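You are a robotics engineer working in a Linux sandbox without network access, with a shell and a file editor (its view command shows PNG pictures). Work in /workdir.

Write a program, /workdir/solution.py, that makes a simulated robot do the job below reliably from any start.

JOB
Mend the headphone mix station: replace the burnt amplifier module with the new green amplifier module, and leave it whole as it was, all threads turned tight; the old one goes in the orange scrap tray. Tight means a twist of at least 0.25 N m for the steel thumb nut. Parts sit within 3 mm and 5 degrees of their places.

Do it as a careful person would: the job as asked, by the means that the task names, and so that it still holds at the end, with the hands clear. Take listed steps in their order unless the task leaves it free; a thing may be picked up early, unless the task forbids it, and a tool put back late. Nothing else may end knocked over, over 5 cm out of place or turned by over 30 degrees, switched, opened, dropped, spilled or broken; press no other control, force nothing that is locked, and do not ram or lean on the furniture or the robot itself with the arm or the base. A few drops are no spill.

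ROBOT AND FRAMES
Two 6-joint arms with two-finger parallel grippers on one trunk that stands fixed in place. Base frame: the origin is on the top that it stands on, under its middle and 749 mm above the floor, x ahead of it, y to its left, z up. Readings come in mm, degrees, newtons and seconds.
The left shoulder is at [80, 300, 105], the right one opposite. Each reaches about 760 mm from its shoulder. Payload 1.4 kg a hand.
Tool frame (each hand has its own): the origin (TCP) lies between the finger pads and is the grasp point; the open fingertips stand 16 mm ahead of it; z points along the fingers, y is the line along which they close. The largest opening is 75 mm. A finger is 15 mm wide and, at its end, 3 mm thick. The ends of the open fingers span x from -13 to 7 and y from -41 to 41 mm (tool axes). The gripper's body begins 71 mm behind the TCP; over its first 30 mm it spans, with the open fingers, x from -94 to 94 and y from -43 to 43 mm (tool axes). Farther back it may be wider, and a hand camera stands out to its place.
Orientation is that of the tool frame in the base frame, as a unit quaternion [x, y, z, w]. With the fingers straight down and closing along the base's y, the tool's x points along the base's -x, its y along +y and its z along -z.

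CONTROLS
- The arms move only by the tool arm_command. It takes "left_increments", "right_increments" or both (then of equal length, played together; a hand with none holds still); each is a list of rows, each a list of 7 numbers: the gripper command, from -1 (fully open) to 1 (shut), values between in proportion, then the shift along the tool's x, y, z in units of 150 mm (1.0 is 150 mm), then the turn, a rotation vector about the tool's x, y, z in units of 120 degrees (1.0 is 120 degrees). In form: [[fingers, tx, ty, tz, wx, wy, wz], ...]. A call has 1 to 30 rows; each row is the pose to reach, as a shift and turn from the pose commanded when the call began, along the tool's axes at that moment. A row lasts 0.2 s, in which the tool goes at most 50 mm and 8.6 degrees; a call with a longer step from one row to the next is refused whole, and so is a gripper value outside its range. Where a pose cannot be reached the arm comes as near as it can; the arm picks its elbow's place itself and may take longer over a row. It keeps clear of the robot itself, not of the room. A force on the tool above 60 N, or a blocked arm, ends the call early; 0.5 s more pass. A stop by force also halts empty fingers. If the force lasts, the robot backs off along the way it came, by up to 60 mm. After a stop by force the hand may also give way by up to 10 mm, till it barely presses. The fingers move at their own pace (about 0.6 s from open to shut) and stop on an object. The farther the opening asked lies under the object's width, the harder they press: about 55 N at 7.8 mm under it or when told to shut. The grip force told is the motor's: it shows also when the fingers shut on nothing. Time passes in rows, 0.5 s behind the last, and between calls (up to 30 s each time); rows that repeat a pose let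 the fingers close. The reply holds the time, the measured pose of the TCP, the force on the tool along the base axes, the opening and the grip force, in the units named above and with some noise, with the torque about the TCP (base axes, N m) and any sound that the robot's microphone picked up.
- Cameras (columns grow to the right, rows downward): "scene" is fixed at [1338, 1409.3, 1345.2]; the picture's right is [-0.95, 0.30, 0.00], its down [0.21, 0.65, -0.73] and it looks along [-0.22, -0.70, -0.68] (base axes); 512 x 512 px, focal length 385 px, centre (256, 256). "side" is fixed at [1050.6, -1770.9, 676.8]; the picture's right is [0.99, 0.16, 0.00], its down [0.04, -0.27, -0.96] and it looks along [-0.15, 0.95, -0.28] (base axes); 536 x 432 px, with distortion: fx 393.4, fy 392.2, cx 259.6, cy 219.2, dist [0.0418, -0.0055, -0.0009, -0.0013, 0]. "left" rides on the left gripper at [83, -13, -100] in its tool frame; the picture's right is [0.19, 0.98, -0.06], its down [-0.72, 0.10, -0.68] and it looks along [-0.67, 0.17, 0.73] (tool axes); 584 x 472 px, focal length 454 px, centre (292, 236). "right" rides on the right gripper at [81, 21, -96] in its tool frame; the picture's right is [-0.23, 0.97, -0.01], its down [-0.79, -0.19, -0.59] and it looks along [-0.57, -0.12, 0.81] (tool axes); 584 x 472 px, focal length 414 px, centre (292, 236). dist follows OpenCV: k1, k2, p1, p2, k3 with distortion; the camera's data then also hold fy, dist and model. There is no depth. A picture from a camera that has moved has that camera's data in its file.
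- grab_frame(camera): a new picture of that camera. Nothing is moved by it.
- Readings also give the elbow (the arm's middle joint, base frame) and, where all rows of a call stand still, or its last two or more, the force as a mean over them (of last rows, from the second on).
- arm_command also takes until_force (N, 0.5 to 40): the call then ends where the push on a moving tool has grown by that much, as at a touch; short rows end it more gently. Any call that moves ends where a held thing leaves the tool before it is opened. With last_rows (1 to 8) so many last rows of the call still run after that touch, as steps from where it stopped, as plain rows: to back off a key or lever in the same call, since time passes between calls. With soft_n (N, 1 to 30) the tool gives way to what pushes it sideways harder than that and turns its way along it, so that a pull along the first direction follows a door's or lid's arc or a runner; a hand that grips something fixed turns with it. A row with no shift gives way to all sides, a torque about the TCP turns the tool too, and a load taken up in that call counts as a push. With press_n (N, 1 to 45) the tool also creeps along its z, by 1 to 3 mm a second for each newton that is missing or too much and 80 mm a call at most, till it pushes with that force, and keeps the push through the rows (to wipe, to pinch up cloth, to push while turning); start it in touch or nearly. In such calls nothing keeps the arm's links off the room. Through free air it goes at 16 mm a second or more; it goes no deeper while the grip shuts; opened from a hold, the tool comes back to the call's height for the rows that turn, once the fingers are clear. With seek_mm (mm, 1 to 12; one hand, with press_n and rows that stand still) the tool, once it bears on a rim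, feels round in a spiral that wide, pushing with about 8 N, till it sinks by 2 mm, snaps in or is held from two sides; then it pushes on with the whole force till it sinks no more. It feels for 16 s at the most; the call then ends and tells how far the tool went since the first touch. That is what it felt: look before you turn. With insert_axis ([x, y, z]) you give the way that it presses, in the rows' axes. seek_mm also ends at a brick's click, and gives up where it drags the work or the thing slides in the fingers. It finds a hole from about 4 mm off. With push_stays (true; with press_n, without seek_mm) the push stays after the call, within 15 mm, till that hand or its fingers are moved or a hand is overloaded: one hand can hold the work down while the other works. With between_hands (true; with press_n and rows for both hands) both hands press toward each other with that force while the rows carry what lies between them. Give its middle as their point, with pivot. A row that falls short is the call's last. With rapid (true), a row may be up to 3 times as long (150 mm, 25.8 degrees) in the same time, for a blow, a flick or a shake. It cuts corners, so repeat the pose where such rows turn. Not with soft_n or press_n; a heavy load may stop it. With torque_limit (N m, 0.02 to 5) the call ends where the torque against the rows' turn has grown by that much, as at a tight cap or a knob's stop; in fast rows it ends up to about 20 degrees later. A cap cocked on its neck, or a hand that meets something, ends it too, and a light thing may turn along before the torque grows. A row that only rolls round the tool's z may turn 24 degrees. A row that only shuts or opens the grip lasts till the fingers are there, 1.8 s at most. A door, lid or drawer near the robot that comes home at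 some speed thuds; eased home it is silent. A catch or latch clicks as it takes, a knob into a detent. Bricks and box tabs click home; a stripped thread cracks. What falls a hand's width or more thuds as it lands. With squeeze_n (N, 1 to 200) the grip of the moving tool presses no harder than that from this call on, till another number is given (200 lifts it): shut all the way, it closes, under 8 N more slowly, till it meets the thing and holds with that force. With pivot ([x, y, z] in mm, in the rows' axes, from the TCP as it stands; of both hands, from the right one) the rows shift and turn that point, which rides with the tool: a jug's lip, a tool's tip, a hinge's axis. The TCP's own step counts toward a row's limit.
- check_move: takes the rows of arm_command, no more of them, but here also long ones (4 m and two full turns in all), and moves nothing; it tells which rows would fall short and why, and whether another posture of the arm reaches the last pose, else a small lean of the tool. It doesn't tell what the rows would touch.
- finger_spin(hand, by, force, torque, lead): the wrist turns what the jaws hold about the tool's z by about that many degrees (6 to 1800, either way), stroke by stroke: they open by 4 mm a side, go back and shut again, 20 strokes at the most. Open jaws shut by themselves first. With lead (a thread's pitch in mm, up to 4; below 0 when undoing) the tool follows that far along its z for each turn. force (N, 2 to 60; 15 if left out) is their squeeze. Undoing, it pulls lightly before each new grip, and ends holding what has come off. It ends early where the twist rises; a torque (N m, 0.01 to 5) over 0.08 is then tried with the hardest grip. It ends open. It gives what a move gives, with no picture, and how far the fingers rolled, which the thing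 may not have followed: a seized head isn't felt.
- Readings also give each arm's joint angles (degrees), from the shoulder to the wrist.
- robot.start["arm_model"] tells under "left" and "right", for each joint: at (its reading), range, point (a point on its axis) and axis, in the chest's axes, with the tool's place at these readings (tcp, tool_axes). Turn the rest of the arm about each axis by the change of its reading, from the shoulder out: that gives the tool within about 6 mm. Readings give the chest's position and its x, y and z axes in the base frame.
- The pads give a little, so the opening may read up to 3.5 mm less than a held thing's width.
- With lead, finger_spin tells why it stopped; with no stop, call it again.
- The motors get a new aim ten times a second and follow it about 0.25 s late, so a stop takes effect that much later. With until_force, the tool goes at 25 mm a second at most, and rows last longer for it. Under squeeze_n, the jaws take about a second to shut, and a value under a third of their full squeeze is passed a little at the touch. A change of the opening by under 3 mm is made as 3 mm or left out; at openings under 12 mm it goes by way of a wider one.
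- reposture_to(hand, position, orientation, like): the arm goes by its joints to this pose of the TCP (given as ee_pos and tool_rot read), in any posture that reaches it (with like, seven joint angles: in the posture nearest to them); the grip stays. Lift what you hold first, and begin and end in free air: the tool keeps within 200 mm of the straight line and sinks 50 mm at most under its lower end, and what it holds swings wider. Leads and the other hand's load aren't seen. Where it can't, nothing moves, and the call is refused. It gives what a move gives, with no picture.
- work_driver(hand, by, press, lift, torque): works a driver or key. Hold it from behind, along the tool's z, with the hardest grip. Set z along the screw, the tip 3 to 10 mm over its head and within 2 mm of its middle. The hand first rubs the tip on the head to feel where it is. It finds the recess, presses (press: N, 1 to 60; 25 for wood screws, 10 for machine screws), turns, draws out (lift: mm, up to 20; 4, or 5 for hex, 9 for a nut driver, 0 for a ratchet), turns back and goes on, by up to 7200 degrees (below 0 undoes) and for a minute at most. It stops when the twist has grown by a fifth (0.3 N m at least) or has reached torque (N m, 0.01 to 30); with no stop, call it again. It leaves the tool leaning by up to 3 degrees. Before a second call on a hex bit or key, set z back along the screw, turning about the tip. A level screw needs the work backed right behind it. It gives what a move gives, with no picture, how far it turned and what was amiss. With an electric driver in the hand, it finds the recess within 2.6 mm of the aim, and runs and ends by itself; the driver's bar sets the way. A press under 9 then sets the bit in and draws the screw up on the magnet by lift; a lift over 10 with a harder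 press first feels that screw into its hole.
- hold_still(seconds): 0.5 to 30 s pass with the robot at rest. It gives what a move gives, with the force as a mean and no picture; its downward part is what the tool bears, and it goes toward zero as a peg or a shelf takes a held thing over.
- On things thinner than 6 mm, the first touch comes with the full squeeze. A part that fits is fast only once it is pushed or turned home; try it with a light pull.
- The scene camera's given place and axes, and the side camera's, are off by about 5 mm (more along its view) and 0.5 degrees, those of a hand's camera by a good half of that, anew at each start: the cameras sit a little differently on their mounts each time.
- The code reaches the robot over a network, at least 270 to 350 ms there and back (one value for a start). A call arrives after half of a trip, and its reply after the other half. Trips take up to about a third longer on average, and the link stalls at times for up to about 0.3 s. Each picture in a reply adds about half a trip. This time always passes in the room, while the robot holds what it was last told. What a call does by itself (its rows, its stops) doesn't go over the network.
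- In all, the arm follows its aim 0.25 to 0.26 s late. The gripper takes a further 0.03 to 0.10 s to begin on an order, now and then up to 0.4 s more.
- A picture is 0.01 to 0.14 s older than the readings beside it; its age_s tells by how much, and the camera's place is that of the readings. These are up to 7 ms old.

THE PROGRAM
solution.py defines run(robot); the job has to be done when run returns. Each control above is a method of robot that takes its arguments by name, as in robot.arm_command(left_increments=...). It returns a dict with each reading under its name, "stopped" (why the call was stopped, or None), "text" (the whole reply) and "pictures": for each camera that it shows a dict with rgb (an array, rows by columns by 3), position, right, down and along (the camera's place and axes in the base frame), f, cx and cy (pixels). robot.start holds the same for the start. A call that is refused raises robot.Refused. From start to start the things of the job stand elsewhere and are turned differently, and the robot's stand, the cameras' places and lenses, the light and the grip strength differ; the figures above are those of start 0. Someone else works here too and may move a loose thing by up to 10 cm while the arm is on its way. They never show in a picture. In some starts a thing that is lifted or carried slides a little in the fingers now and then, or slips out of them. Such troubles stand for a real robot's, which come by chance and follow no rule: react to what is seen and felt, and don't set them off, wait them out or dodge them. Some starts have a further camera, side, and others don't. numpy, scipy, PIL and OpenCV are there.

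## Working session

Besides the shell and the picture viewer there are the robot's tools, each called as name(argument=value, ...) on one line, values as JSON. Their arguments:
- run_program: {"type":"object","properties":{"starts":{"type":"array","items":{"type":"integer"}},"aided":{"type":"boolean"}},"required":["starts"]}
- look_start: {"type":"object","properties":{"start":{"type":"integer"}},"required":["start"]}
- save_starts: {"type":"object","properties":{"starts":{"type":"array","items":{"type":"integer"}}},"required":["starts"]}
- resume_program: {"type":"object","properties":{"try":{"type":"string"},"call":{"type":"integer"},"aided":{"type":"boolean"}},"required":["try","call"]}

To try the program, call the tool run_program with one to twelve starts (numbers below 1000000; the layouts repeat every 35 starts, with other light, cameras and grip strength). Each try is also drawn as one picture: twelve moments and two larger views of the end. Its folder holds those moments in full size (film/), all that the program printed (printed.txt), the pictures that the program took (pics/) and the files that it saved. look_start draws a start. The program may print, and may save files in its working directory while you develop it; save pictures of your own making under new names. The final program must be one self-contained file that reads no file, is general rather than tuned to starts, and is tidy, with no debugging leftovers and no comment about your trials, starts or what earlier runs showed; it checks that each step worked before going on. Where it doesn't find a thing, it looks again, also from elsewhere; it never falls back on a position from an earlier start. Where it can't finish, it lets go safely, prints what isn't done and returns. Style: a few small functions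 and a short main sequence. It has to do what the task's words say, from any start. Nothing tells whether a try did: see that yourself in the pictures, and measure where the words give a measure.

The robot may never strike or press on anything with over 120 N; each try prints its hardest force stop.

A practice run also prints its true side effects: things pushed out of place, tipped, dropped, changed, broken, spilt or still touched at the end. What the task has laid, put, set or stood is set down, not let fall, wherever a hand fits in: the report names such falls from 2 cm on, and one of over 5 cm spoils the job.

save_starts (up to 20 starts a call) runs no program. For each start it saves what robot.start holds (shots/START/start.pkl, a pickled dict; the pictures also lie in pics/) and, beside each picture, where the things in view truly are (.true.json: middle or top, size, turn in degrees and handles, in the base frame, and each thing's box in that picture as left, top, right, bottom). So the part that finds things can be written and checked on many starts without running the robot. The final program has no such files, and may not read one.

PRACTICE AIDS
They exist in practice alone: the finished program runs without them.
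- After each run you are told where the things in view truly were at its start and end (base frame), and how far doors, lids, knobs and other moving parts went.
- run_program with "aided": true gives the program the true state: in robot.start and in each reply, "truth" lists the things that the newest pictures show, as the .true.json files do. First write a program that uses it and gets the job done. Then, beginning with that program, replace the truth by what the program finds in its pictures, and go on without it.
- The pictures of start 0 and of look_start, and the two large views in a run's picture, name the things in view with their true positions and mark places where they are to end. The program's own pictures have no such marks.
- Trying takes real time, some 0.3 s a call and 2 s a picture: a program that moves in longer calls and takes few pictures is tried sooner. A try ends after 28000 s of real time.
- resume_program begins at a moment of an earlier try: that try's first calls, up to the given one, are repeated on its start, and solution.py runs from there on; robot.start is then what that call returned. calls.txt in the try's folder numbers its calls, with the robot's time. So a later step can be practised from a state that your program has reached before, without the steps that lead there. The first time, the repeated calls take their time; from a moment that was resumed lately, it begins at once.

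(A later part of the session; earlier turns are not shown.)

```bash
cd /workdir && cat src/f_bench.py src/g_seeing.py
```

```text
# ------------------------------------------------------------------ the bench

REST = {"left": np.array([15, -30, 110, 70, 0, 0.]), "right": np.array([-15, -30, 110, 70, 0, 0.])}
TRUNK = [((-50, -50, -30), (50, 50, 110)), ((-72, -16, 0), (12, 16, 800))]
UNEXPLORED = [((120, -900, -50), (900, 900, 75)), ((-900, -900, -50), (900, -420, 75)), ((-900, 420, -50), (900, 900, 75))]
BOUNDS = [((510, -900, 0), (900, 900, 900)), ((-900, -900, 0), (-210, 900, 900))]


def boxes_at(T, solids):
    return [(T @ shift(*np.add(low, high) / 2), np.subtract(high, low) / 2) for low, high in solids]


class Bench:
    """What is known of the table and the things on it, and the arms' ways among them."""

    def __init__(self, robot):
        self.calibration = Calibration()
        self.arms = left, right = [Arm(robot, side, self.calibration) for side in SHOULDER]
        left.other, right.other = right, left
        self.knobs = [Knob(name + " knob", colour, shift(x, y, 1)) for (name, colour), (x, y, _) in zip(KNOB_COLOURS.items(), SHAFTS)]
        self.nuts = [Nut(name + " thumb nut", (45, 45, 50), shift(*at)) for name, at in zip(("left", "right"), STUDS)]
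        self.old, self.new = Module("burnt module", (50, 35, 18), True), Module("new module", (30, 130, 55), False)
        self.case, self.plate, self.tray = Case(), Plate(), Tray("scrap tray", (205, 105, 40), seated=False)
        self.plate.fittings = self.knobs + self.nuts
        self.small = [self.old, self.new, *self.plate.fittings]
        self.parts = [self.case, self.plate, self.tray, *self.small]
        self.explored = False
        self.top, self.bare = np.zeros((2, *CHART.shape[:2]), bool)  # where the table is, and where it is bare
        self.reserved = np.zeros_like(self.bare)  # kept free for the faceplate
        self.caution = 0  # grows when the robot's own guard objects to a move
        self.random = np.random.default_rng(0)

    @property
    def station(self):
        return self.calibration.station

    @property
    def table(self):
        return self.station[2, 3] - PLATE_TOP if self.explored else -5

    def hand_with(self, part):
        return next((arm for arm in self.arms if arm.part is part), None)

    def where(self, part):
        if part.seated:
            return self.station @ part.home @ shift(z=part.rise)
        arm = self.hand_with(part)
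        return arm.tool @ inv(arm.grasp) if arm else part.T

    def lose(self, part):
        """Notes that a part has come loose somewhere below where it was."""
        part.T, part.seated, part.astray = self.where(part), False, True
        part.T[2, 3] = self.table
        if arm := self.hand_with(part):
            arm.part = None

    def footprint(self, part, T=None):
        cells = (apply(self.where(part) if T is None else T, part.corners) - CHART[0, 0])[:, :2] / CELL
        return cv2.fillConvexPoly(np.zeros(self.bare.shape, np.uint8), cv2.convexHull(np.int32(cells.round())), 1) > 0

    def standing(self):
        """The parts that lie or sit at a known place, in the open."""
        inside = [self.case, self.old, self.new] * self.plate.seated
        return [part for part in self.parts * self.explored
                if not self.hand_with(part) and (part not in inside if part.seated else part.T is not None)]

    def boxes(self, skip=None):
        boxes = boxes_at(SAME, TRUNK + (UNEXPLORED + BOUNDS) * (not self.explored))
        boxes += boxes_at(self.station, [((-110, -65, -43), (110, 65, -3))] + Case.PINS) * (self.explored and self.plate.seated)
        return boxes + [box for part in self.standing() if part is not skip for box in boxes_at(self.where(part), part.solids)]

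    def gap(self, arm, q, width=None, skip=None, floor=None, other=None):
        """The arm's clearance from the things, and from the other arm in this posture; for one posture or many."""
        centres, radii = spheres(arm, q, width)
        gaps = [gap_to_itself(centres, radii)]
        centres, radii = centres[..., :-2, :], radii[:-2]
        gaps += [gap_to_boxes(centres, radii, self.boxes(skip)), (centres[..., 2] - radii).min(-1) - (self.table if floor is None else floor)]
        for true in (True, False) * (other is not None):
            gaps.append(gap_to_spheres(*spheres(arm, q, width, true), *spheres(arm.other, other, true=true)) - 4 * true)
        return np.nan_to_num(np.min(gaps, 0), nan=-99)

    def route(self, arm, goal, margin):
        """Waypoints of a clear way to a posture, from two random trees that grow together; or None."""
        ends, gap = np.array([arm.q, goal]), functools.partial(self.gap, arm, other=arm.other.q)
        end_gaps, least_slack = gap(ends), min(slack(ends).min() - .1, 1)

        def advance(a, b):
            q = np.linspace(a, b, int(np.abs(b - a).max() / 1.5) + 2)
            wanted = np.minimum((end_gaps - 1.5 + .35 * np.abs(q[:, None] - ends).max(-1)).min(-1), margin)
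            for k in range(0, len(q), 16):
                bad = (gap(q[k:k + 16]) < wanted[k:k + 16]) | (slack(q[k:k + 16]) < least_slack)
                if bad.any():
                    return q[max(k + bad.argmax() - 3, 0)]
            return b

        def grow(tree, aim):
            branch = tree[norm((np.array([path[-1] for path in tree]) - aim) * (1, 1, 1, .6, .5, .3)).argmin()]
            tree.append(branch + [advance(branch[-1], aim)])
            return tree[-1]

        trees = [[[end]] for end in ends]
        for k in range(200):
            aim = trees[k % 2][-1 if k % 3 else self.random.integers(len(trees[k % 2]))][-1]
            if k:
                aims = aim + self.random.normal((0, -2, 0, 0, 0, 0), 4 + k % 5 * min(k, 4), (24, 6))
                aim = aims[np.argmax(np.minimum(gap(aims), 90) - 99 * (slack(aims) < 2))]
            first = grow(trees[k % 2], aim)
            second = grow(trees[1 - k % 2], first[-1])
            if np.array_equal(first[-1], second[-1]):
                path = (first + second[-2::-1])[::1 - k % 2 * 2]
                for _ in range(30 * (k > 0)):
                    i, pull = self.random.integers(1, len(path) - 1), self.random.choice([.3, .6, 1])
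                    q = path[i] + pull * ((path[i - 1] + path[i + 1]) / 2 - path[i])
                    if all(np.array_equal(advance(path[j], q), q) for j in (i - 1, i + 1)):
                        path[i:i + 1] = [] if pull == 1 and len(path) > 3 else [q]
                return path[1:]

    def travel(self, arm, goal):
        for margin in (25, 35, 25, 14) * int(self.gap(arm, goal, other=arm.other.q) > -1):
            with contextlib.suppress(OutOfReach):
                if waypoints := self.route(arm, goal, margin):
                    return arm.follow(waypoints)
        raise OutOfReach(f"the {arm.side} arm finds no clear way")

    def rest(self, arm):
        if np.abs(arm.q - REST[arm.side]).max() > 5:
            self.travel(arm, REST[arm.side])

    def go(self, arm, T):
        """Brings the tool to a pose, with the other arm out of the way."""
        self.rest(arm.other)
        self.travel(arm, arm.joints(T))

    def ease(self, arm, part, T, grasp, lenience=0, rise=None):
        """How comfortably the arm grasps the part at T and rises from there, for many poses or grasps; -99 if not at all."""
        low, high = (arm.joints(shift(z=z) @ T @ grasp).reshape(-1, 6) for z in (0, rise or part.hover))
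        room = np.minimum(slack(low), slack(high)) - 3 + lenience
        ok = np.flatnonzero(room > 0)
        floor = apply(T.reshape(-1, 4, 4)[0], part.corners)[:, 2].min()
        gap, own = np.full((2, len(low)), -99.)
        gap[ok] = np.minimum(*(self.gap(arm, q[ok], part.opening, part, floor) for q in (low, high))) + lenience
        own[ok] = np.minimum(*(gap_to_itself(*spheres(arm, q[ok], part.opening, False)) for q in (low, high))) - self.caution + lenience
        return np.where((gap > 0) & (own > 8), np.minimum(room, 12) + np.minimum(gap, 4) + np.minimum(own, 30) / 3, -99)


# ------------------------------------------------------------------ finding things

WITHIN_REACH = np.array([(x, y, 0) for x in range(0, 520, 40) for y in range(-660, 661, 40)
                         if (x > 100 or abs(y) > 420) and np.hypot(x - 60, abs(y) - 300) < (540 if abs(y) < 420 else 390)])
STATION_HEIGHTS = PLATE_TOP + np.arange(-40, 41, 20)  # as an arm sees them before it is calibrated


def best_of(matches):
    return max(matches, key=lambda match: match.worth, default=Match(None))


def best_slide(view, part, guesses, reach):
    return max((view.slide(part.edges, T, reach) for T in guesses), key=lambda found: found[0])[1]


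def viewpoint(bench, arm, points, wanted, distance, others):
    """A posture, clear of the other arm's, from which the camera shows much that is wanted, and how well it shows each point."""
    q = bench.random.uniform((-130, -45, 35, 0, -55, -110), (130, 60, 160, 82, 55, 110), (30000, 6))
    tools = bench.calibration.tool(arm.side, q)
    cameras = tools @ arm.mount
    ok = (cameras[:, 2, 2] < -.62) & (cameras[:, 2, 3] < 1.25 * distance) & (tools[:, 2, 3] > bench.table + 55)
    ok = np.flatnonzero(ok & (gap_to_boxes(tools[:, None, :3, 3], 55, bench.boxes()) > 0))[:3000]
    q, cameras = q[ok], cameras[ok]
    rays = np.float32(points) - np.float32(cameras[:, None, :3, 3])
    view = arm.view(arm.robot.start["pictures"][arm.side])
    room = cv2.distanceTransform(np.pad(1 - view.covered[1:-1, 1:-1], 1), cv2.DIST_L2, 3)
    in_view = np.clip(sample(room, view.pixel(rays @ np.float32(cameras[:, :3, :3]))) / 30 - .5, 0, 1)
    shown = in_view * (rays[..., 2] < -.6 * norm(rays)) * np.minimum(distance / norm(rays), 1) ** 4
    merit = shown @ wanted / (1 + np.abs(q - arm.q).max(1) / 400)
    for batch in np.array_split(np.argsort(-merit), 50):
        for k in batch[np.min([bench.gap(arm, q[batch], other=other) for other in others], 0) > 35]:
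            return merit[k], arm, q[k], shown[k]
    return 0, arm, arm.q, 0


def look_around(bench, points, count, distance, arms=(), wanted=1.0):
    """Takes pictures, each from where it shows most of the points that are still unseen."""
    wanted = wanted * np.ones(len(points))
    for _ in range(count):
        options = [viewpoint(bench, arm, points, wanted, distance, [REST[arm.other.side]]) for arm in arms or bench.arms]
        _, arm, q, shown = max(options, key=lambda option: option[0])
        wanted *= 1 - .85 * shown
        with contextlib.suppress(OutOfReach):
            bench.rest(arm.other)
            bench.travel(arm, q)
        yield arm, arm.look()


def refit(view, part, T, spins=(0,)):
    """Fits a loose part near T, trying it spun about its own axis; a small part has to show its colour, too."""
    sigma = [10, 10, 10, part.slant, part.slant, 10] if tilt_of(T) < 10 else [10] * 6
    match = view.fit(part.edges, T, sigma, (8, 5, 4, 3, 3))
    match = best_of([match] + [view.fit(part.edges, match.T @ turn(2, spin), sigma, (4, 3, 3)) for spin in spins])
    middle, radius = part.patch
    colour = view.colour_at(apply(match.T, middle + grid(*[(-.45, 0, .45)] * 3).T * radius))
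    return match if len(part.corners) > 16 or part.weight or likeness(colour, part.colour) > .3 else Match(T)


def detect(bench, view, part, heights=(4,), region=True):
    """The best match for a part that lies at one of these heights over the table, in a region of the chart."""
    middle, radius = part.patch
    others = [apply(bench.where(other), other.patch[0]) for other in bench.standing()
              if other is not part and other in bench.small and part in bench.small]
    matches = []
    for height in heights:
        for place in view.patches(part.colour, radius, bench.table + height + middle[2], 1 + 3 // len(heights), region):
            reach = .8 * radius * view.f / norm(place - view.camera[:3, 3]) + 6
            for lie in part.lies:
                guesses = level(*place, np.arange(0, 360, 10)) @ lie @ inv(shift(*middle))
                matches.append(refit(view, part, best_slide(view, part, guesses, reach)))
    matches = [match for match in matches if all(norm(apply(match.T, middle) - other) > 18 for other in others)]
    matches.sort(key=lambda match: match.worth)
    return best_of(refit(view, part, match.T, part.spins) for match in matches[-5:])


def locate(bench, view, part):
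    """Looks for a loose part, first where it should lie; tells whether it was found."""
    guesses = [] if part.T is None else [shift(*k * (view.camera - part.T)[:3, 3]) @ part.T for k in (0, -.08, .08)]
    match = best_of(refit(view, part, view.slide(part.edges, T, 45)[1], part.spins) for T in guesses)
    if match.share < .8 or tilt_of(match.T) > 30:
        match = best_of([match, detect(bench, view, part, [4], bench.top),
                         detect(bench, view, part, [PLATE_TOP + BOARD * (not bench.plate.seated)], bench.footprint(bench.case))])
    if match.worth > 1.3:
        part.T = match.T
    return match.worth > 1.3


def confirm(bench, part):
    return part.T is not None and any(locate(bench, view, part) for _, view in look_around(bench, apply(part.T, part.corners), 2, 190))


def find(bench, part):
    """Looks at a loose part from near by; if it is not where it was, searches around there and then farther off."""
    points = WITHIN_REACH + (0, 0, bench.table)
    wanted = 1 if part.T is None else .01 + np.exp(-norm((points - part.T[:3, 3])[:, :2]) / 50)
    views = look_around(bench, points, 16, 330, wanted=wanted)
    if not confirm(bench, part) and not any(locate(bench, view, part) and confirm(bench, part) for _, view in views):
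        raise Trouble(f"the {part.name} is nowhere to be seen")


def sight(bench, arm, view):
    """Finds the station in a picture, which refines its pose and the arm's calibration; gives the match or None."""
    top = bench.plate if bench.plate.seated else bench.case
    for reach, depths, rolls in ((21, [0], [0]), (120, (-15, 0, 15), (-5, 0, 5)), (0, [], [])):
        if reach:
            T = best_slide(view, top, view.camera @ level(0, 0, *grid(depths, rolls)) @ inv(view.camera) @ bench.station, reach)
        elif (T := detect(bench, view, top, STATION_HEIGHTS).T) is None:
            break
        match = view.fit(top.edges, T, [10, 10, 10, 5, 5, 5], (12, 8, 6, 4, 3, 3))
        if match.share > .55 and match.count > 60:
            bench.calibration.update(arm.side, arm.q, match)
            return match


def check_hand(arm, view, fresh=False):
    """Sees how the held part sits in the fingers, and assumes no more slip than the picture calls for."""
    if not arm.holds:
        raise Trouble(f"the {arm.part.name} is not in the fingers")
    expected, (depths, angles) = arm.tool @ inv(arm.grasp), grid((-6, 0, 6, 12), range(-16, 17, 8))
    slid = best_slide(view, arm.part, arm.tool @ shift(z=depths) @ turn(1, angles) @ inv(arm.grasp), 30)
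    options = [(expected, [.01] * 6), (expected, [1.5, 1, .8, 1.5, 1.5, 3]), (slid, [9, 3, 9, 6, 12, 18])][fresh:]
    matches = [view.fit(arm.part.edges, T, sigma, (6, 4, 3, 3), expected, arm.grasp) for T, sigma in options]
    match = next(match for match in matches if match.share >= max(other.share for other in matches) - .07)
    if match.worth > 1:
        arm.grasp = inv(match.T) @ arm.tool
    view.cover(apply(arm.tool @ inv(arm.grasp), arm.part.corners))
    return match


def seat_error(bench, arm, part):
    """How high over its place a mounted part is seen, and how far turned."""
    for _, view in itertools.chain([(arm, arm.look())], look_around(bench, apply(bench.where(part), part.corners), 3, 190, [arm])):
        if station := sight(bench, arm, view):
            seat = station.T @ part.home
            match = best_of(view.fit(part.edges, T, [.15, .15, 9, .3, .3, 20], (5, 4, 3, 3), seat)
                            for T in seat @ level(0, 0, *grid(np.arange(0, part.entry, 2), (-10, 0, 10))))
            if match.worth > 1:
                return log6(inv(seat) @ match.T)[[2, 5]]
    bench.lose(part)
    raise Trouble(f"the {part.name} is not in its place")


def find_station(bench):
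    """Looks from several sides until the station is seen."""
    points = WITHIN_REACH + (0, 0, bench.table + PLATE_TOP)
    wanted = np.exp(-norm(points - bench.station[:3, 3]) / 50)
    if not any(sight(bench, arm, view) for arm, view in look_around(bench, points, 8, 300, wanted=wanted)):
        raise Trouble("the station is nowhere to be seen")


def chart_table(bench, arm, views):
    """Notes where the pictures of one camera show the bare, green table."""
    colours, seen = map(np.array, zip(*[view.chart(bench.table) for view in views]))
    hues = colours[..., 1:]
    near = seen & (norm(CHART - bench.station[:3, 3]) < 320)
    arm.table_hue = np.median(hues[near & (hues[..., 0] < np.median(hues[near][:, 0]))], 0)
    bare = np.uint8(seen & (norm((hues - arm.table_hue) * (1, .6)) < .13))
    bench.bare |= np.any([cv2.morphologyEx(mask, cv2.MORPH_OPEN, np.ones((5, 5))) for mask in bare], 0)
    bench.top = cv2.morphologyEx(np.uint8(bench.bare), cv2.MORPH_CLOSE, np.ones((91, 91)), borderValue=0) | bench.bare


def survey(bench):
    """Finds the station, calibrates both arms on it, and finds the tray, the new module and the bare table."""
    shots, match = {arm: [(arm.q, arm.look())] for arm in bench.arms}, Match(None)
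    for count, (arm, view) in enumerate(look_around(bench, WITHIN_REACH, 24, 480)):
        shots[arm].append((arm.q, view))
        if match.worth < 4:
            match = best_of([match, detect(bench, view, bench.plate, STATION_HEIGHTS)])
        if count > 9 and match.worth > 1:
            break
    else:
        raise Trouble("the station is nowhere to be seen")
    bench.calibration.restart_station(match.T)
    for arm in bench.arms:
        arm.find_camera([view for _, view in shots[arm]])
    for distance, wanted in ((330, 1), (200, 3)):
        for arm in bench.arms:
            views = look_around(bench, apply(bench.station, grid(range(-90, 91, 30), (-40, 0, 40), [0]).T), wanted + 4, distance, [arm])
            if len(list(itertools.islice((view for _, view in views if sight(bench, arm, view)), wanted))) < wanted:
                raise Trouble(f"the {arm.side} camera does not find the station")
        bench.explored = True
    for arm in bench.arms:
        for q, view in shots[arm]:
            view.camera = bench.calibration.tool(arm.side, q) @ arm.mount
        chart_table(bench, arm, [view for _, view in shots[arm]])
    for part in (bench.tray, bench.new):
        part.T = best_of(detect(bench, view, part, region=bench.top) for arm in bench.arms for _, view in shots[arm]).T
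        find(bench, part)
```

```bash
cd /workdir && cat src/h_planning.py src/j_job.py src/d_calibration.py
```

```text
# ------------------------------------------------------------------ planning

WEIGHT, HOLD, PULL = 13, 26, 28  # of the station, the push that holds it down, and the hardest pull
TIGHT = .5  # N m, with a margin for the wrist's friction
FINGERTIPS = (0, 0, TIP)
DIRECT = 200  # the merit of a grasp that need not be changed on the way
PLACES = np.random.default_rng(0).uniform((0, -660, 0), (520, 660, 360), (9000, 3)).T
SPARSE = np.r_[0:2 * len(FINGER):3, -29:0]  # enough of an arm's spheres to keep two hands apart


def goals(bench, part):
    """The poses in which a loose part may end."""
    if part is bench.old:
        return bench.tray.T @ level(0, 0, Tray.floor, range(0, 360, 30))
    return bench.station @ part.home @ turn(2, range(0, 360, 30) if part in bench.nuts else [0])


def fitness(bench, arm, part, grasps, lenience=0):
    """How well the arm brings the part to its goal with each of these grasps; 0 if not at all."""
    ease = np.mean([bench.ease(arm, part, T, grasps, lenience).clip(0) for T in goals(bench, part)], 0)
    return ease * np.clip(1 - tilt_of(grasps @ DOWN) / (part.lean + 2 * lenience), 0, 1)


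def pick_merits(bench, arm, part, T, fit):
    """Merits of the grasps on a part at T: over DIRECT for those that serve at its goal, 0 for those out of reach."""
    grasps = part.grasps()
    ease = bench.ease(arm, part, T, grasps).clip(0) * np.clip(1 - ((T @ grasps)[:, 2, 1] / .45) ** 2, 0, 1)
    return (ease > 0) * (ease + np.where(fit > 0, DIRECT + 4 * np.minimum(ease, fit), 150 - tilt_of(grasps @ DOWN)))


def room_in(mask):
    return CELL * cv2.distanceTransform(np.pad(np.uint8(mask)[1:-1, 1:-1], 1), cv2.DIST_L2, 5)


def spots(bench, arm, part, grasp, lie):
    """Poses on the bare table in which the arm can set the part down, the best first."""
    taken = np.any([bench.footprint(other) for other in bench.standing() + [bench.case] if other is not part], 0)
    room = room_in(bench.bare & ~taken & ~(bench.reserved & (part is not bench.plate)))
    poses = level(*PLACES[:2], bench.table - apply(lie, part.corners)[:, 2].min(), PLACES[2]) @ lie
    points = grid(*[np.linspace(low, high, int((high - low) / 25) + 2) for low, high in zip(*part.solids[0])][:2], [0], [1])
    clear = sample(room, (np.swapaxes(poses @ points, 1, 2)[..., :2] - CHART[0, 0, :2]) / CELL).min(1)
    inland = sample(room_in(bench.top | (CHART[..., 0] < 150)), (poses[None, :, :2, 3] - CHART[0, 0, :2]) / CELL)[0]
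    way = np.abs(arm.joints(poses @ grasp) - arm.joints(bench.where(part) @ grasp)) @ (.08, .05, .05, .05, .05, .03)
    merit = np.minimum(clear, 40) / 4 + np.minimum(inland, 160) / 12 - np.nan_to_num(way, nan=99)
    ease = np.zeros(len(poses))
    if (clear > 22).any():
        ease[clear > 22] = bench.ease(arm, part, poses[clear > 22], grasp, 2 * (arm.part is part))
    return poses[ease > 0][np.argsort(-(merit + ease)[ease > 0])]


def plan_spot(bench, arm, part, grasp):
    """Where to set a part down, upright or else on its side, so that it is best taken up again; and the merit of that."""
    fits, best = {hand: fitness(bench, hand, part, part.grasps()) for hand in bench.arms}, (None, 0)
    for tilt in (0, 90, -90)[:len(part.lies)]:
        poses = spots(bench, arm, part, grasp, exp6(np.r_[ANY, tilt * grasp[:3, 1]]))
        for T in (poses[k * k] for k in range(30) if k * k < len(poses)):
            merit = max(pick_merits(bench, hand, part, T, fits[hand]).max() for hand in bench.arms)
            if merit > DIRECT + 3.5 * max(fit.max() for fit in fits.values()):
                return T, merit
            best = max(best, (T, merit), key=lambda option: option[1])
    return best


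def plan_pick(bench, part):
    """The arm and grasp that bring a loose part to its goal, or else to a better spot on the way."""
    grasps = part.grasps()
    options = [(merit + bench.random.normal(0, 2 * bench.caution), merit, arm, grasp) for arm in bench.arms for merit, grasp
               in zip(pick_merits(bench, arm, part, part.T, fitness(bench, arm, part, grasps)), grasps) if merit]
    for _, merit, arm, grasp in sorted(options, key=lambda option: -option[0])[:12]:
        if merit > DIRECT or plan_spot(bench, arm, part, grasp)[1] > merit:
            return arm, grasp
    part.astray = True
    raise Trouble(f"no hand can take the {part.name}")


def plan_lift(bench):
    """The arm and grasp that lift the faceplate, and where they lay it down."""
    plate, grasps = bench.plate, bench.plate.grasps()
    options = [(fit, arm, grasp) for arm in bench.arms for fit, grasp in zip(fitness(bench, arm, plate, grasps), grasps) if fit]
    for _, arm, grasp in sorted(options, key=lambda option: -option[0]):
        T, merit = plan_spot(bench, arm, plate, grasp)
        if merit > DIRECT:
            return arm, grasp, T
    raise Trouble("there is no room for the faceplate")


def plan_turning(bench, nut, arms):
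    """The arm that turns a nut farthest in one stroke, the two ends of that stroke, and the yaws at which it can come down."""
    options, yaws = [], np.arange(0, 720, 5)
    for arm in arms:
        turning, rising = (bench.ease(arm, nut, bench.station @ nut.home, nut.grasp(yaws, 0), rise=rise) for rise in (14, nut.hover))
        for k in range(72):
            span = np.arange(k, k + np.argmin(np.r_[turning[k:k + 43] > 0, 0]))
            if len(span) > 6 and rising[span].max() > 0:
                options.append((len(span) + turning[span].min() / 10, arm, *yaws[span[[0, -1]]], yaws[span[rising[span] > 0]]))
    if not options:
        raise Trouble(f"no hand can turn the {nut.name}")
    return max(options, key=lambda option: option[0])[1:]


def rate_holds(bench, arm, part, plans):
    """Merits, grasps and holding poses for plans: the grasp's stroke, yaw and pitch, then place and angles of the other hand.

    Each want is a measure, the least of it that will do, and how much of it is ample.
    """
    (span, yaw, pitch, x, y, swing, lean, roll), holder = plans.T, arm.other
    if part in bench.nuts:
        pitch, pull, spins = 0 * pitch, 0, np.linspace(0, span, 3)
        wants = [(np.hypot(x - part.home[0, 3], y - part.home[1, 3]), 20, 130), (-np.abs(span - 65), -42, -3)]
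    else:
        bearable = [(WEIGHT * edge + HOLD * (edge - s * at)) / (edge - s * part.home[k, 3])
                    for k, (edge, at) in enumerate(((105, x), (60, y))) for s in (-1, 1)]
        pull, spins, wants = PULL, [0], [(np.min(bearable, 0), 12, 24), (-np.abs(pitch), -110, 0)]
    grasps = part.grasp(yaw - wrap(yaw, part.yaws[1]), pitch)
    holds = level(x, y, TIP + BOARD * (not bench.plate.seated), swing) @ shift(z=-TIP) @ turn(1, -lean) @ level(0, 0, TIP, roll) @ DOWN
    holds[:, 2, 3] += 6.5 * np.abs(holds[:, 2, 0])
    working = [arm.joints(bench.where(part) @ level(0, 0, rise, spin) @ grasps) for spin in spins for rise in (0, part.hover)]
    holding = [holder.joints(shift(z=rise) @ bench.station @ holds) for rise in (6, 32)]
    bend = holder.bend(HOLD, holding[0], FINGERTIPS)
    working, holding = np.array(working + [working[0] + arm.bend(-pull, working[0], ANY, True)]), np.array(holding + [holding[0] + bend])
    real, commanded = ([(centres[..., SPARSE, :], radii[SPARSE]) for centres, radii in (
        spheres(arm, working, part.width, true), spheres(holder, holding, 0, true))] for true in (True, False))
    apart = [gap_to_spheres(a[i], a_radii, b[j], b_radii) - guard for ((a, a_radii), (b, b_radii)), guard, j in (
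        (real, 0, 0), (real, 0, 1), (commanded, 6 + bench.caution, 2)) for i in range(len(a) - (j < 2))]
    apart += [gap_to_itself(*balls).min(0) + 2 - bench.caution for balls in commanded]
    clear = np.min([bench.gap(holder, holding[0], 0), 100 - np.abs(x), 55 - np.abs(y)], 0)
    wants += [(np.min(apart, 0), 10, 32), (clear, 0, 5), (-np.abs(bend).max(1), -36, -15),
              (slack(np.vstack([working, holding])).min(0), 1, 8), (bench.gap(arm, working[:-1:2], part.opening, part).min(0), -1, 3)]
    merit = 1 - sum(np.clip((ample - value) / (ample - least), 0, None) ** 2 for value, least, ample in wants)
    return np.nan_to_num(merit, nan=-1e9), grasps, holds


def plan_hold(bench, part):
    """The arm and grasp that pull or twist a part, where the other hand holds the station down, and the twist's stroke."""
    options, spread = [], np.array([70, 180, 30, 100, 55, 180, 45, 180])
    for arm in sorted(bench.arms, key=lambda arm: norm(SHOULDER[arm.side] - bench.where(part)[:3, 3])):
        plans = bench.random.uniform(-spread, spread, (1500, 8))
        for step in np.geomspace(.3, .02, 14):
            best = plans[np.argsort(-rate_holds(bench, arm, part, plans)[0])[:40]]
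            plans = np.vstack([best, bench.random.normal(np.tile(best, (9, 1)), step * spread)])
        options.append([arm] + [value[0] for value in rate_holds(bench, arm, part, plans[:1])] + [plans[0, 0]])
        if options[-1][1] > .96:
            break
    arm, merit, *plan = max(options, key=lambda option: option[1])
    if merit < -.5:
        raise Trouble(f"there is no room for both hands at the {part.name}")
    return arm, *plan


# ------------------------------------------------------------------ the job


def recover(bench):
    """Takes all force out of the arms, gets the hands clear and empty, and sees where the station stands."""
    for arm in sorted(bench.arms, key=lambda arm: arm.part is None):
        with contextlib.suppress(Trouble):
            arm.relax()
            if arm.part and arm.part.seated:
                let_go(bench, arm)
            elif arm.part and not arm.holds:
                bench.lose(arm.part)
            if not arm.part and arm.width > 3:
                arm.grip(max(arm.opening, 45))
            if bench.gap(arm, arm.q) < 12:
                arm.rise(25)
    for arm in bench.arms:
        with contextlib.suppress(Trouble):
            if arm.part:
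                park(bench, arm)
        if arm.part and not arm.holds:
            bench.lose(arm.part)
    with contextlib.suppress(Trouble):
        if bench.explored:
            find_station(bench)


def attempt(bench, step, *arguments):
    """Does a step, and again from where things stand if it fails."""
    bench.caution = 0
    for tries_left in range(6, -1, -1):
        try:
            return step(bench, *arguments)
        except Trouble as trouble:
            recover(bench)
            bench.caution += 4 if isinstance(trouble, OutOfReach) else 1
            if not tries_left:
                raise


def prepare(bench):
    survey(bench)
    bench.reserved = room_in(~bench.footprint(bench.plate, plan_lift(bench)[2])) < 20


def steps(bench):
    yield "find the station, the tray and the new module", prepare
    for knob in bench.knobs:
        yield f"take off the {knob.name}", take_off, knob, pull_off
    for nut in bench.nuts:
        yield f"take off the {nut.name}", take_off, nut, unscrew
    yield "take off the faceplate", take_off, bench.plate, lift_plate
    yield "put the burnt module in the scrap tray", scrap, bench.old
    yield "plug in the new module", push_home, bench.new
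    yield "put the faceplate back", lay_plate, bench.plate
    for nut in bench.nuts:
        yield f"screw the {nut.name} tight", screw_on, nut
    for knob in bench.knobs:
        yield f"put the {knob.name} back", push_home, knob


def run(robot):
    bench = Bench(robot)
    to_do = list(steps(bench))
    try:
        while to_do:
            attempt(bench, *to_do[0][1:])
            to_do.pop(0)
        print("The station is mended.")
    except Trouble as trouble:
        print(f"Stopped: {trouble}. Not done: {'; '.join(step[0] for step in to_do)}.")
    for arm in bench.arms * 2:
        with contextlib.suppress(Trouble):
            bench.rest(arm)
# ------------------------------------------------------------------ calibration


class Calibration:
    """Kalman filter over each arm's joint offsets, play and tool error, and the station's pose."""

    ARM_SIGMA = np.r_[1.5, 1.2, 1.5, 2.5, 2, 2.5, [.14] * 6, .8, .6, .8, .3, .3, .6]
    PLACE = {"left": np.arange(18), "right": np.arange(18, 36)}

    def __init__(self):
        self.x = np.zeros(40)
        self.P = np.diag(np.r_[self.ARM_SIGMA, self.ARM_SIGMA, [30.] * 4] ** 2)

    def tool(self, side, q, x=None):
        """The tool's true pose at these joint readings."""
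        x = (self.x if x is None else x)[self.PLACE[side]]
        return forward(side, q + x[:6] + x[6:12]) @ exp6(x[12:])

    def joints(self, side, T):
        """The joint readings at which the tool truly has this pose."""
        x = self.x[self.PLACE[side]]
        return inverse(side, T @ inv(exp6(x[12:]))) - x[:6] - x[6:12]

    @property
    def station(self):
        return level(*self.x[36:])

    def restart_station(self, T):
        """Forgets where the station was; it stands near T."""
        self.x[36:] = *T[:3, 3], yaw_of(T)
        self.P[36:, 36:] += np.eye(4) * 30 ** 2

    def moved(self, side, travel):
        """Joints that turn lose what was known of their play, and the offsets drift with the posture."""
        offsets, play = self.PLACE[side][:6], self.PLACE[side][6:12]
        keep = np.ones(40)
        keep[play] = .5 * np.exp(-np.abs(travel) / 20) + .5 * np.exp(-np.abs(travel) / 1)
        self.x, self.P = self.x * keep, self.P * np.outer(keep, keep)
        self.P[play, play] += (1 - keep[play] ** 2) * self.ARM_SIGMA[6:12] ** 2
        self.P[offsets, offsets] += 1e-4 * np.abs(travel)

    def update(self, side, q, match):
        """Takes in a sighting of the station."""
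        in_tool = inv(self.tool(side, q)) @ match.T
        self.moved(side, np.full(6, .3))

        def miss(x):
            return log6(inv(self.tool(side, q, x) @ in_tool) @ level(*x[36:]))
        noise = np.linalg.inv(match.information) + np.diag(np.square([.1, .1, .15, .08, .08, .06]))
        self.P[36:, 36:] += np.diag(np.square([.15, .15, 0, .04]))
        x, H = self.x, np.zeros((6, 40))
        for first in (True, False):
            error = miss(x)
            for k in np.r_[self.PLACE[side], 36:40]:
                H[:, k] = (miss(x + .01 * np.eye(40)[k]) - error) / .01
            if first and error @ np.linalg.solve(H @ self.P @ H.T + noise, error) > 25:
                self.P[36:, 36:] += np.diag(np.square([norm(error[:2]), norm(error[:2]), 0, error[5]]))
            gain = self.P @ H.T @ np.linalg.inv(H @ self.P @ H.T + noise)
            x = self.x - gain @ (error + H @ (self.x - x))
        self.x, self.P = x, self.P - gain @ H @ self.P
        self.P = (self.P + self.P.T) / 2
```

```bash
cd /workdir && cat src/i_handling.py
```

```text
# ------------------------------------------------------------------ picking up and setting down


def watch(bench, arm, part):
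    """Looks at a part that the hand is about to take, which must still be near where it was."""
    before = bench.where(part)
    seen = sight(bench, arm, arm.look()) if part.seated else locate(bench, arm.look(), part)
    if not seen or norm(log6(inv(before) @ bench.where(part))) > 30:
        part.astray = not seen
        raise Trouble(f"the {part.name} is not where it was")


def closing(arm, part, last):
    """Openings through which the fingers close gently on a part."""
    return [w for w in part.width + np.array([4, .5, -3, -6.5]) if last + 3 <= w <= arm.opening - 3] + [last]


def take(bench, arm, part, grasp):
    """Brings the fingers around a part, correcting by sight on the way, and closes them."""
    arm.grip(part.opening)
    bench.go(arm, above(bench.where(part) @ grasp, part.hover))
    watch(bench, arm, part)
    arm.straight(above(bench.where(part) @ grasp, .7 * part.hover))
    arm.settle(above(bench.where(part) @ grasp, .7 * part.hover), 2.5)
    arm.straight(above(bench.where(part) @ grasp, 0 if part.seated else 4))
    watch(bench, arm, part)
    arm.settle(bench.where(part) @ grasp, 1.2)
    arm.grip(*closing(arm, part, 0))
    if not -3.5 < arm.width - part.width < (1.5 if part.seated else 4.5):
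        if arm.width < 12 or not part.seated:
            bench.lose(part)
        arm.grip(part.opening)
        raise Trouble(f"the fingers missed the {part.name}")
    arm.part, arm.grasp = part, inv(bench.where(part)) @ arm.tool
    check_hand(arm, arm.look(), fresh=True)


def let_go(bench, arm):
    part = arm.part
    arm.relax()
    part.T, part.astray, arm.part = bench.where(part), False, None
    arm.grip(part.width + 3, part.opening)
    arm.rise(part.hover)


def set_down(bench, arm, T):
    """Lowers the held part to a pose, and on until something bears it."""
    arm.settle(shift(z=.8 * arm.part.hover) @ T @ arm.grasp, 4)
    for depth in range(6, 30, 5):
        aim = shift(z=-depth - 1.5 * arm.part.weight) @ T @ arm.grasp
        arm.straight(aim, free=False)
        if arm.tool[2, 3] > aim[2, 3] + 3:
            break
    let_go(bench, arm)


def park(bench, arm):
    """Sets the held part down on a spot that is seen to be bare."""
    part = arm.part
    while (T := plan_spot(bench, arm, part, arm.grasp)[0]) is not None:
        bench.go(arm, shift(z=part.hover) @ T @ arm.grasp)
        check_hand(arm, view := arm.look())
        colours, seen = view.chart(bench.table)
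        taken = seen & bench.footprint(part, T) & (norm((colours[..., 1:] - arm.table_hue) * (1, .6)) > .2)
        if taken.sum() < 12:
            return set_down(bench, arm, T)
        bench.bare &= ~taken
    raise Trouble(f"there is no room for the {part.name}")


def pick_up(bench, part):
    """The arm that holds a loose part, after picking it up if need be."""
    if not bench.hand_with(part):
        if part.astray:
            find(bench, part)
        arm, grasp = plan_pick(bench, part)
        take(bench, arm, part, grasp)
        arm.rise(part.hover, free=False)
        check_hand(arm, arm.look())
    return bench.hand_with(part)


def fetch(bench, part):
    """The arm that holds a loose part so that it can bring it to its goal; it may be set down on the way."""
    for _ in range(4):
        arm = pick_up(bench, part)
        if fitness(bench, arm, part, arm.grasp[None], 3).any():
            return arm
        park(bench, arm)
    raise Trouble(f"no hand can bring the {part.name} to its place")


# ------------------------------------------------------------------ taking apart


@contextlib.contextmanager
def pressing(bench, arm, hold, newtons=HOLD):
    """Keeps the shut fingers pressed on a spot of the station."""
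    arm.grip(0)
    bench.travel(arm, arm.joints(shift(z=32) @ bench.station @ hold))
    sight(bench, arm, arm.look())
    arm.settle(shift(z=28) @ bench.station @ hold, 2)
    arm.straight(shift(z=-5) @ bench.station @ hold, free=False)
    touch = arm.q
    if norm((arm.tool - bench.station @ hold)[:3, 3]) > 7 or (reply := arm.push(newtons, touch, FINGERTIPS))["stopped"]:
        raise Trouble("the station cannot be held down")
    yield reply
    arm.push(0, touch, FINGERTIPS)
    arm.rise(32)


def pull_off(bench, part):
    """Pulls a knob or module off, harder and harder, while the other hand holds the station down."""
    arm, grasp, hold, _ = plan_hold(bench, part)
    take(bench, arm, part, grasp)
    with pressing(bench, arm.other, hold):
        seated, start = arm.q, arm.tool
        for newtons in range(7, PULL + 1, 3):
            reply = arm.push(-newtons, seated, recoil_upright=True)
            if not arm.holds or "pop" in reply["text"] or arm.tool[2, 3] - start[2, 3] > 8 + .6 * newtons:
                break
        else:
            raise Trouble(f"the {part.name} does not come off")
        part.seated, part.clicked = not arm.holds, False
        arm.straight(shift(z=part.hover) @ start, free=False)
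    check_hand(arm, view := arm.look())
    sight(bench, arm, view)


def lift_plate(bench, plate):
    arm, grasp, _ = plan_lift(bench)
    take(bench, arm, plate, grasp)
    seated, start = arm.q, arm.tool
    for newtons in (5, 9):
        arm.push(-newtons, seated, recoil_upright=True)
    plate.seated = False
    arm.straight(shift(z=plate.hover) @ start, 8, free=False)
    if arm.tool[2, 3] < start[2, 3] + plate.entry + 4:
        plate.seated = True
        raise Trouble("the faceplate does not come off")
    check_hand(arm, arm.look())


def stroke(bench, arm, nut, start, end, pace, openings, sink=0, **options):
    """Moves the fingers through the openings, then turns about the nut's axis, by pace degrees a row."""
    steps = np.r_[0, .5, np.ones(int(abs(end - start) / pace)), .5]
    yaws = start + (end - start) * np.cumsum(steps) / steps.sum()
    rises = (yaws - start) / 360 * (openings[-1] < nut.width)
    aims = list(arm.aims(arm.joints(bench.where(nut) @ level(0, 0, rises - sink, yaws - yaw_of(arm.grasp @ DOWN)) @ arm.grasp)))
    still = arm.command if openings[-1] < nut.width else arm.q + arm.lag[:, 0]
    nut.rise = np.clip(nut.rise + rises[-1], 0, nut.entry)
    return arm.send([still] * len(openings) + aims, openings + openings[-1:] * len(aims), rapid=True, **options)


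def swing_back(bench, arm, nut, start, end):
    """Opens the fingers, turns them back and centres them on the nut again."""
    arm.grasp = nut.grasp(0, 0)
    stroke(bench, arm, nut, start, end, 23, [arm.opening, nut.opening - 3])
    watch(bench, arm, nut)
    arm.settle(bench.where(nut) @ nut.grasp(end, 0), 1.5)


def comes_off(arm):
    """Tries a light pull on what the hand holds."""
    posture, height = arm.q, arm.tool[2, 3]
    arm.push(-4, posture, recoil_upright=True)
    if arm.tool[2, 3] > height + 2.5:
        arm.push(-7, posture, recoil_upright=True)
    if arm.tool[2, 3] > height + 6:
        return True
    arm.push(0, posture)


def loosen(bench, nut):
    """Breaks a nut loose while the other hand keeps the station from turning along."""
    arm, grasp, hold, span = plan_hold(bench, nut)
    take(bench, arm, nut, grasp)
    with pressing(bench, arm.other, hold):
        stroke(bench, arm, nut, low := yaw_of(grasp @ DOWN), low + span, 4, [0])
    let_go(bench, arm)


def unscrew(bench, nut):
    if nut.rise < .1:
        loosen(bench, nut)
    arm, low, high, entries = plan_turning(bench, nut, bench.arms)
    start, turned = entries[0], 0
    take(bench, arm, nut, nut.grasp(start, 0))
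    while turned < 3600:
        stroke(bench, arm, nut, start, high, 14, closing(arm, nut, 19))
        if not arm.holds:
            bench.lose(nut)
            raise Trouble(f"the {nut.name} has fallen off")
        turned += high - start
        if nut.rise > 2 and comes_off(arm):
            nut.seated = False
            arm.rise(nut.hover - 8)
            return check_hand(arm, arm.look(), fresh=True)
        swing_back(bench, arm, nut, high, start := low)
    raise Trouble(f"the {nut.name} does not come off")


def take_off(bench, part, detach):
    if part.seated:
        detach(bench, part)
    park(bench, pick_up(bench, part))


def scrap(bench, module):
    """Pulls the burnt module, stands it in the tray and sees that it stays there."""
    if module.seated:
        pull_off(bench, module)
    arm = fetch(bench, module)
    for _ in range(2):
        T = max(goals(bench, module), key=lambda T: bench.ease(arm, module, T, arm.grasp, 3) - arm.miss(T @ arm.grasp) / 20)
        bench.go(arm, shift(z=module.hover) @ T @ arm.grasp)
        watch(bench, arm, bench.tray)
    set_down(bench, arm, T)
    if not locate(bench, arm.look(), module):
        find(bench, module)
    if not in_tray(bench, module):
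        raise Trouble(f"the {module.name} is not in the tray")


def in_tray(bench, part):
    return np.abs(apply(inv(bench.tray.T) @ part.T, part.pinch)).max() < 38


# ------------------------------------------------------------------ putting together


def seat_in_view(bench, arm):
    """Where the seat of the held part lies, by the camera on the same hand."""
    check_hand(arm, view := arm.look())
    if not sight(bench, arm, view):
        raise Trouble("the station is not where it was")
    return bench.station @ arm.part.home


def post_watcher(bench, arm):
    """Puts the other camera where it sees the case, which the held faceplate will hide; gives what to use for seat_in_view."""
    watcher, points = arm.other, apply(bench.station, grid(range(-110, 111, 55), (-65, 0, 65), (0, 25)).T)
    way = np.linspace(arm.q, arm.joints(bench.station @ shift(z=30) @ arm.grasp), 4)
    bench.travel(watcher, viewpoint(bench, watcher, points, np.ones(len(points)), 260, way)[2])
    watcher.relax()
    if not sight(bench, watcher, watcher.look()):
        raise Trouble("the station is not where it was")
    camera = watcher.tool @ watcher.mount

    def seat_from_aside(bench, arm):
        check_hand(arm, arm.look())
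        view, held = watcher.look(), bench.where(arm.part)
        view.camera = camera
        match = view.fit(arm.part.edges, view.slide(arm.part.edges, held, 21)[1], [3, 3, 3, 1, 1, 1], prior=held)
        return held @ inv(match.T) @ bench.station if match.count > 60 else bench.station
    return seat_from_aside


def touch_down(bench, arm, misses, seat_seen=seat_in_view):
    """Lowers the held part onto its seat by sight, after misses a little to one side; gives how far it has left to go."""
    part = arm.part
    aside = part.play * np.sqrt(max(misses - 1, 0)) * np.array([np.cos(2.4 * misses), np.sin(2.4 * misses)])
    for k in range(16):
        seat = seat_seen(bench, arm) @ shift(*aside)
        if norm(apply(arm.grasp, PAD) - part.pinch) > 7.5:
            raise Trouble(f"the {part.name} has slid in the fingers")
        touch = seat @ shift(z=part.entry)
        over = bench.calibration.tool(arm.side, arm.joints(touch @ arm.grasp) - arm.dip(6))
        if arm.miss(over) > 1.8:
            arm.straight(over, 8)
            arm.settle(over, 1.3)
        elif not arm.trim(touch, .15 + .15 * part.play + .02 * k):
            break
    arm.follow([arm.q + arm.dip((bench.where(part) - touch)[2, 3] + 5)], 3, free=False)
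    return seat


def learn_from_miss(bench, arm):
    """A part that rests on the rim of its seat shows how far from the camera it truly is."""
    seat, held = seat_in_view(bench, arm), bench.where(arm.part)
    ray = apply(held, arm.part.pinch) - (arm.tool @ arm.mount)[:3, 3]
    error = arm.part.entry - (held - seat)[2, 3]
    if abs(error) < 2.5 and arm.part is bench.new:
        arm.grasp = inv(shift(*ray * error / ray[2]) @ held) @ arm.tool
    return error


def enter(bench, arm, newtons, seat_seen=seat_in_view):
    """Lowers the held part onto its seat and pushes, until it goes in; gives the arm's posture there."""
    part = arm.part
    bench.travel(arm, arm.joints(bench.station @ part.home @ shift(z=part.hover) @ arm.grasp))
    for misses in range(8):
        seat = touch_down(bench, arm, misses, seat_seen)
        home = arm.joints(shift(z=(seat - bench.where(part))[2, 3]) @ arm.tool)
        part.clicked = snaps(arm, newtons, home)
        if part.clicked or arm.holds and (bench.where(part) - seat)[2, 3] < 3.5:
            part.seated, part.rise = True, 0
            return home
        if seat_seen is seat_in_view:
            learn_from_miss(bench, arm)
        arm.straight(seat @ shift(z=part.entry + 14) @ arm.grasp, free=False)
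    raise Trouble(f"the {part.name} does not go in")


def snaps(arm, newtons, posture):
    """Pushes the held part down, eases off, and tells whether it was heard to snap in."""
    return "snap" in arm.push(newtons, posture)["text"] + arm.push(0, posture)["text"]


def push_home(bench, part):
    """Mounts a knob or module; if it does not snap in from the grip, the fingertips press on its top."""
    if not part.seated:
        arm = fetch(bench, part)
        bench.rest(arm.other)
        home = enter(bench, arm, 22)
        part.clicked = part.clicked or snaps(arm, 34, home)
        let_go(bench, arm)
    upright = part.grasp(np.array(part.yaws), 0)
    arm = min(bench.arms, key=lambda arm: (not fitness(bench, arm, part, upright, 3).any(), arm.miss(bench.where(part) @ upright[0])))
    if not part.clicked:
        bench.rest(arm.other)
        on_top = part.home @ shift(z=part.corners[:, 2].max() + TIP - upright[0, 2, 3])
        with pressing(bench, arm, on_top @ upright[fitness(bench, arm, part, upright, 3).argmax()], 46):
            pass
    rise, spin = seat_error(bench, arm, part)
    if rise > 2.5 or abs(spin) > 4.5:
        pull_off(bench, part)
        raise Trouble(f"the {part.name} does not sit right")


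def lay_plate(bench, plate):
    arm = fetch(bench, plate)
    enter(bench, arm, 1, post_watcher(bench, arm))
    let_go(bench, arm)
    plate.seated = False
    if not locate(bench, arm.look(), plate) or norm((plate.T - bench.station)[:3, 3] * (.3, .3, 1)) > 3 or tilt_of(plate.T) > 1.8:
        raise Trouble("the faceplate does not sit right")
    plate.seated = True


def start_thread(bench, nut):
    """Sets a nut on its stud and turns it until the thread holds; gives the arm and the ends of its stroke."""
    arm, low, high, entries = plan_turning(bench, nut, [fetch(bench, nut)])
    for misses in range(6):
        arm.grasp = turn(2, entries[-1] - yaw_of(arm.grasp @ DOWN)) @ arm.grasp
        bench.go(arm, bench.station @ nut.home @ shift(z=nut.hover) @ arm.grasp)
        touch_down(bench, arm, misses)
        nut.seated, nut.rise = True, nut.entry
        if high > entries[-1]:
            stroke(bench, arm, nut, entries[-1], high, 10, [0], sink=5)
        stroke(bench, arm, nut, high, low, 10, [0], sink=5)
        if not comes_off(arm):
            return arm, low, high
        nut.seated = False
    raise Trouble(f"the {nut.name} does not catch the thread")


def tighten(bench, nut):
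    """Turns a nut until it resists with a twist of TIGHT, while the other hand keeps the station from turning along."""
    arm, grasp, hold, span = plan_hold(bench, nut)
    low = yaw_of(grasp @ DOWN)
    take(bench, arm, nut, nut.grasp(high := low + span, 0))
    with pressing(bench, arm.other, hold):
        for _ in range(40):
            if "torque" in str(stroke(bench, arm, nut, high, low, 3, closing(arm, nut, 0), torque_limit=TIGHT)["stopped"]):
                break
            swing_back(bench, arm, nut, low, high)
        else:
            raise Trouble(f"the {nut.name} does not get tight")
    let_go(bench, arm)
    nut.rise = max(seat_error(bench, arm, nut)[0] - .5, 0)
    if nut.rise > 1:
        unscrew(bench, nut)
        raise Trouble(f"the {nut.name} jams")


def screw_on(bench, nut):
    """Runs a nut down in long strokes until just short of its seat, and turns it tight."""
    if not nut.seated:
        arm, low, high = start_thread(bench, nut)
        while nut.rise > .2:
            swing_back(bench, arm, nut, low, high)
            end = max(low, high - 360 * (nut.rise - .08))
            if stroke(bench, arm, nut, high, end, 14, closing(arm, nut, 20), torque_limit=.2)["stopped"]:
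                break
        let_go(bench, arm)
    tighten(bench, nut)
```

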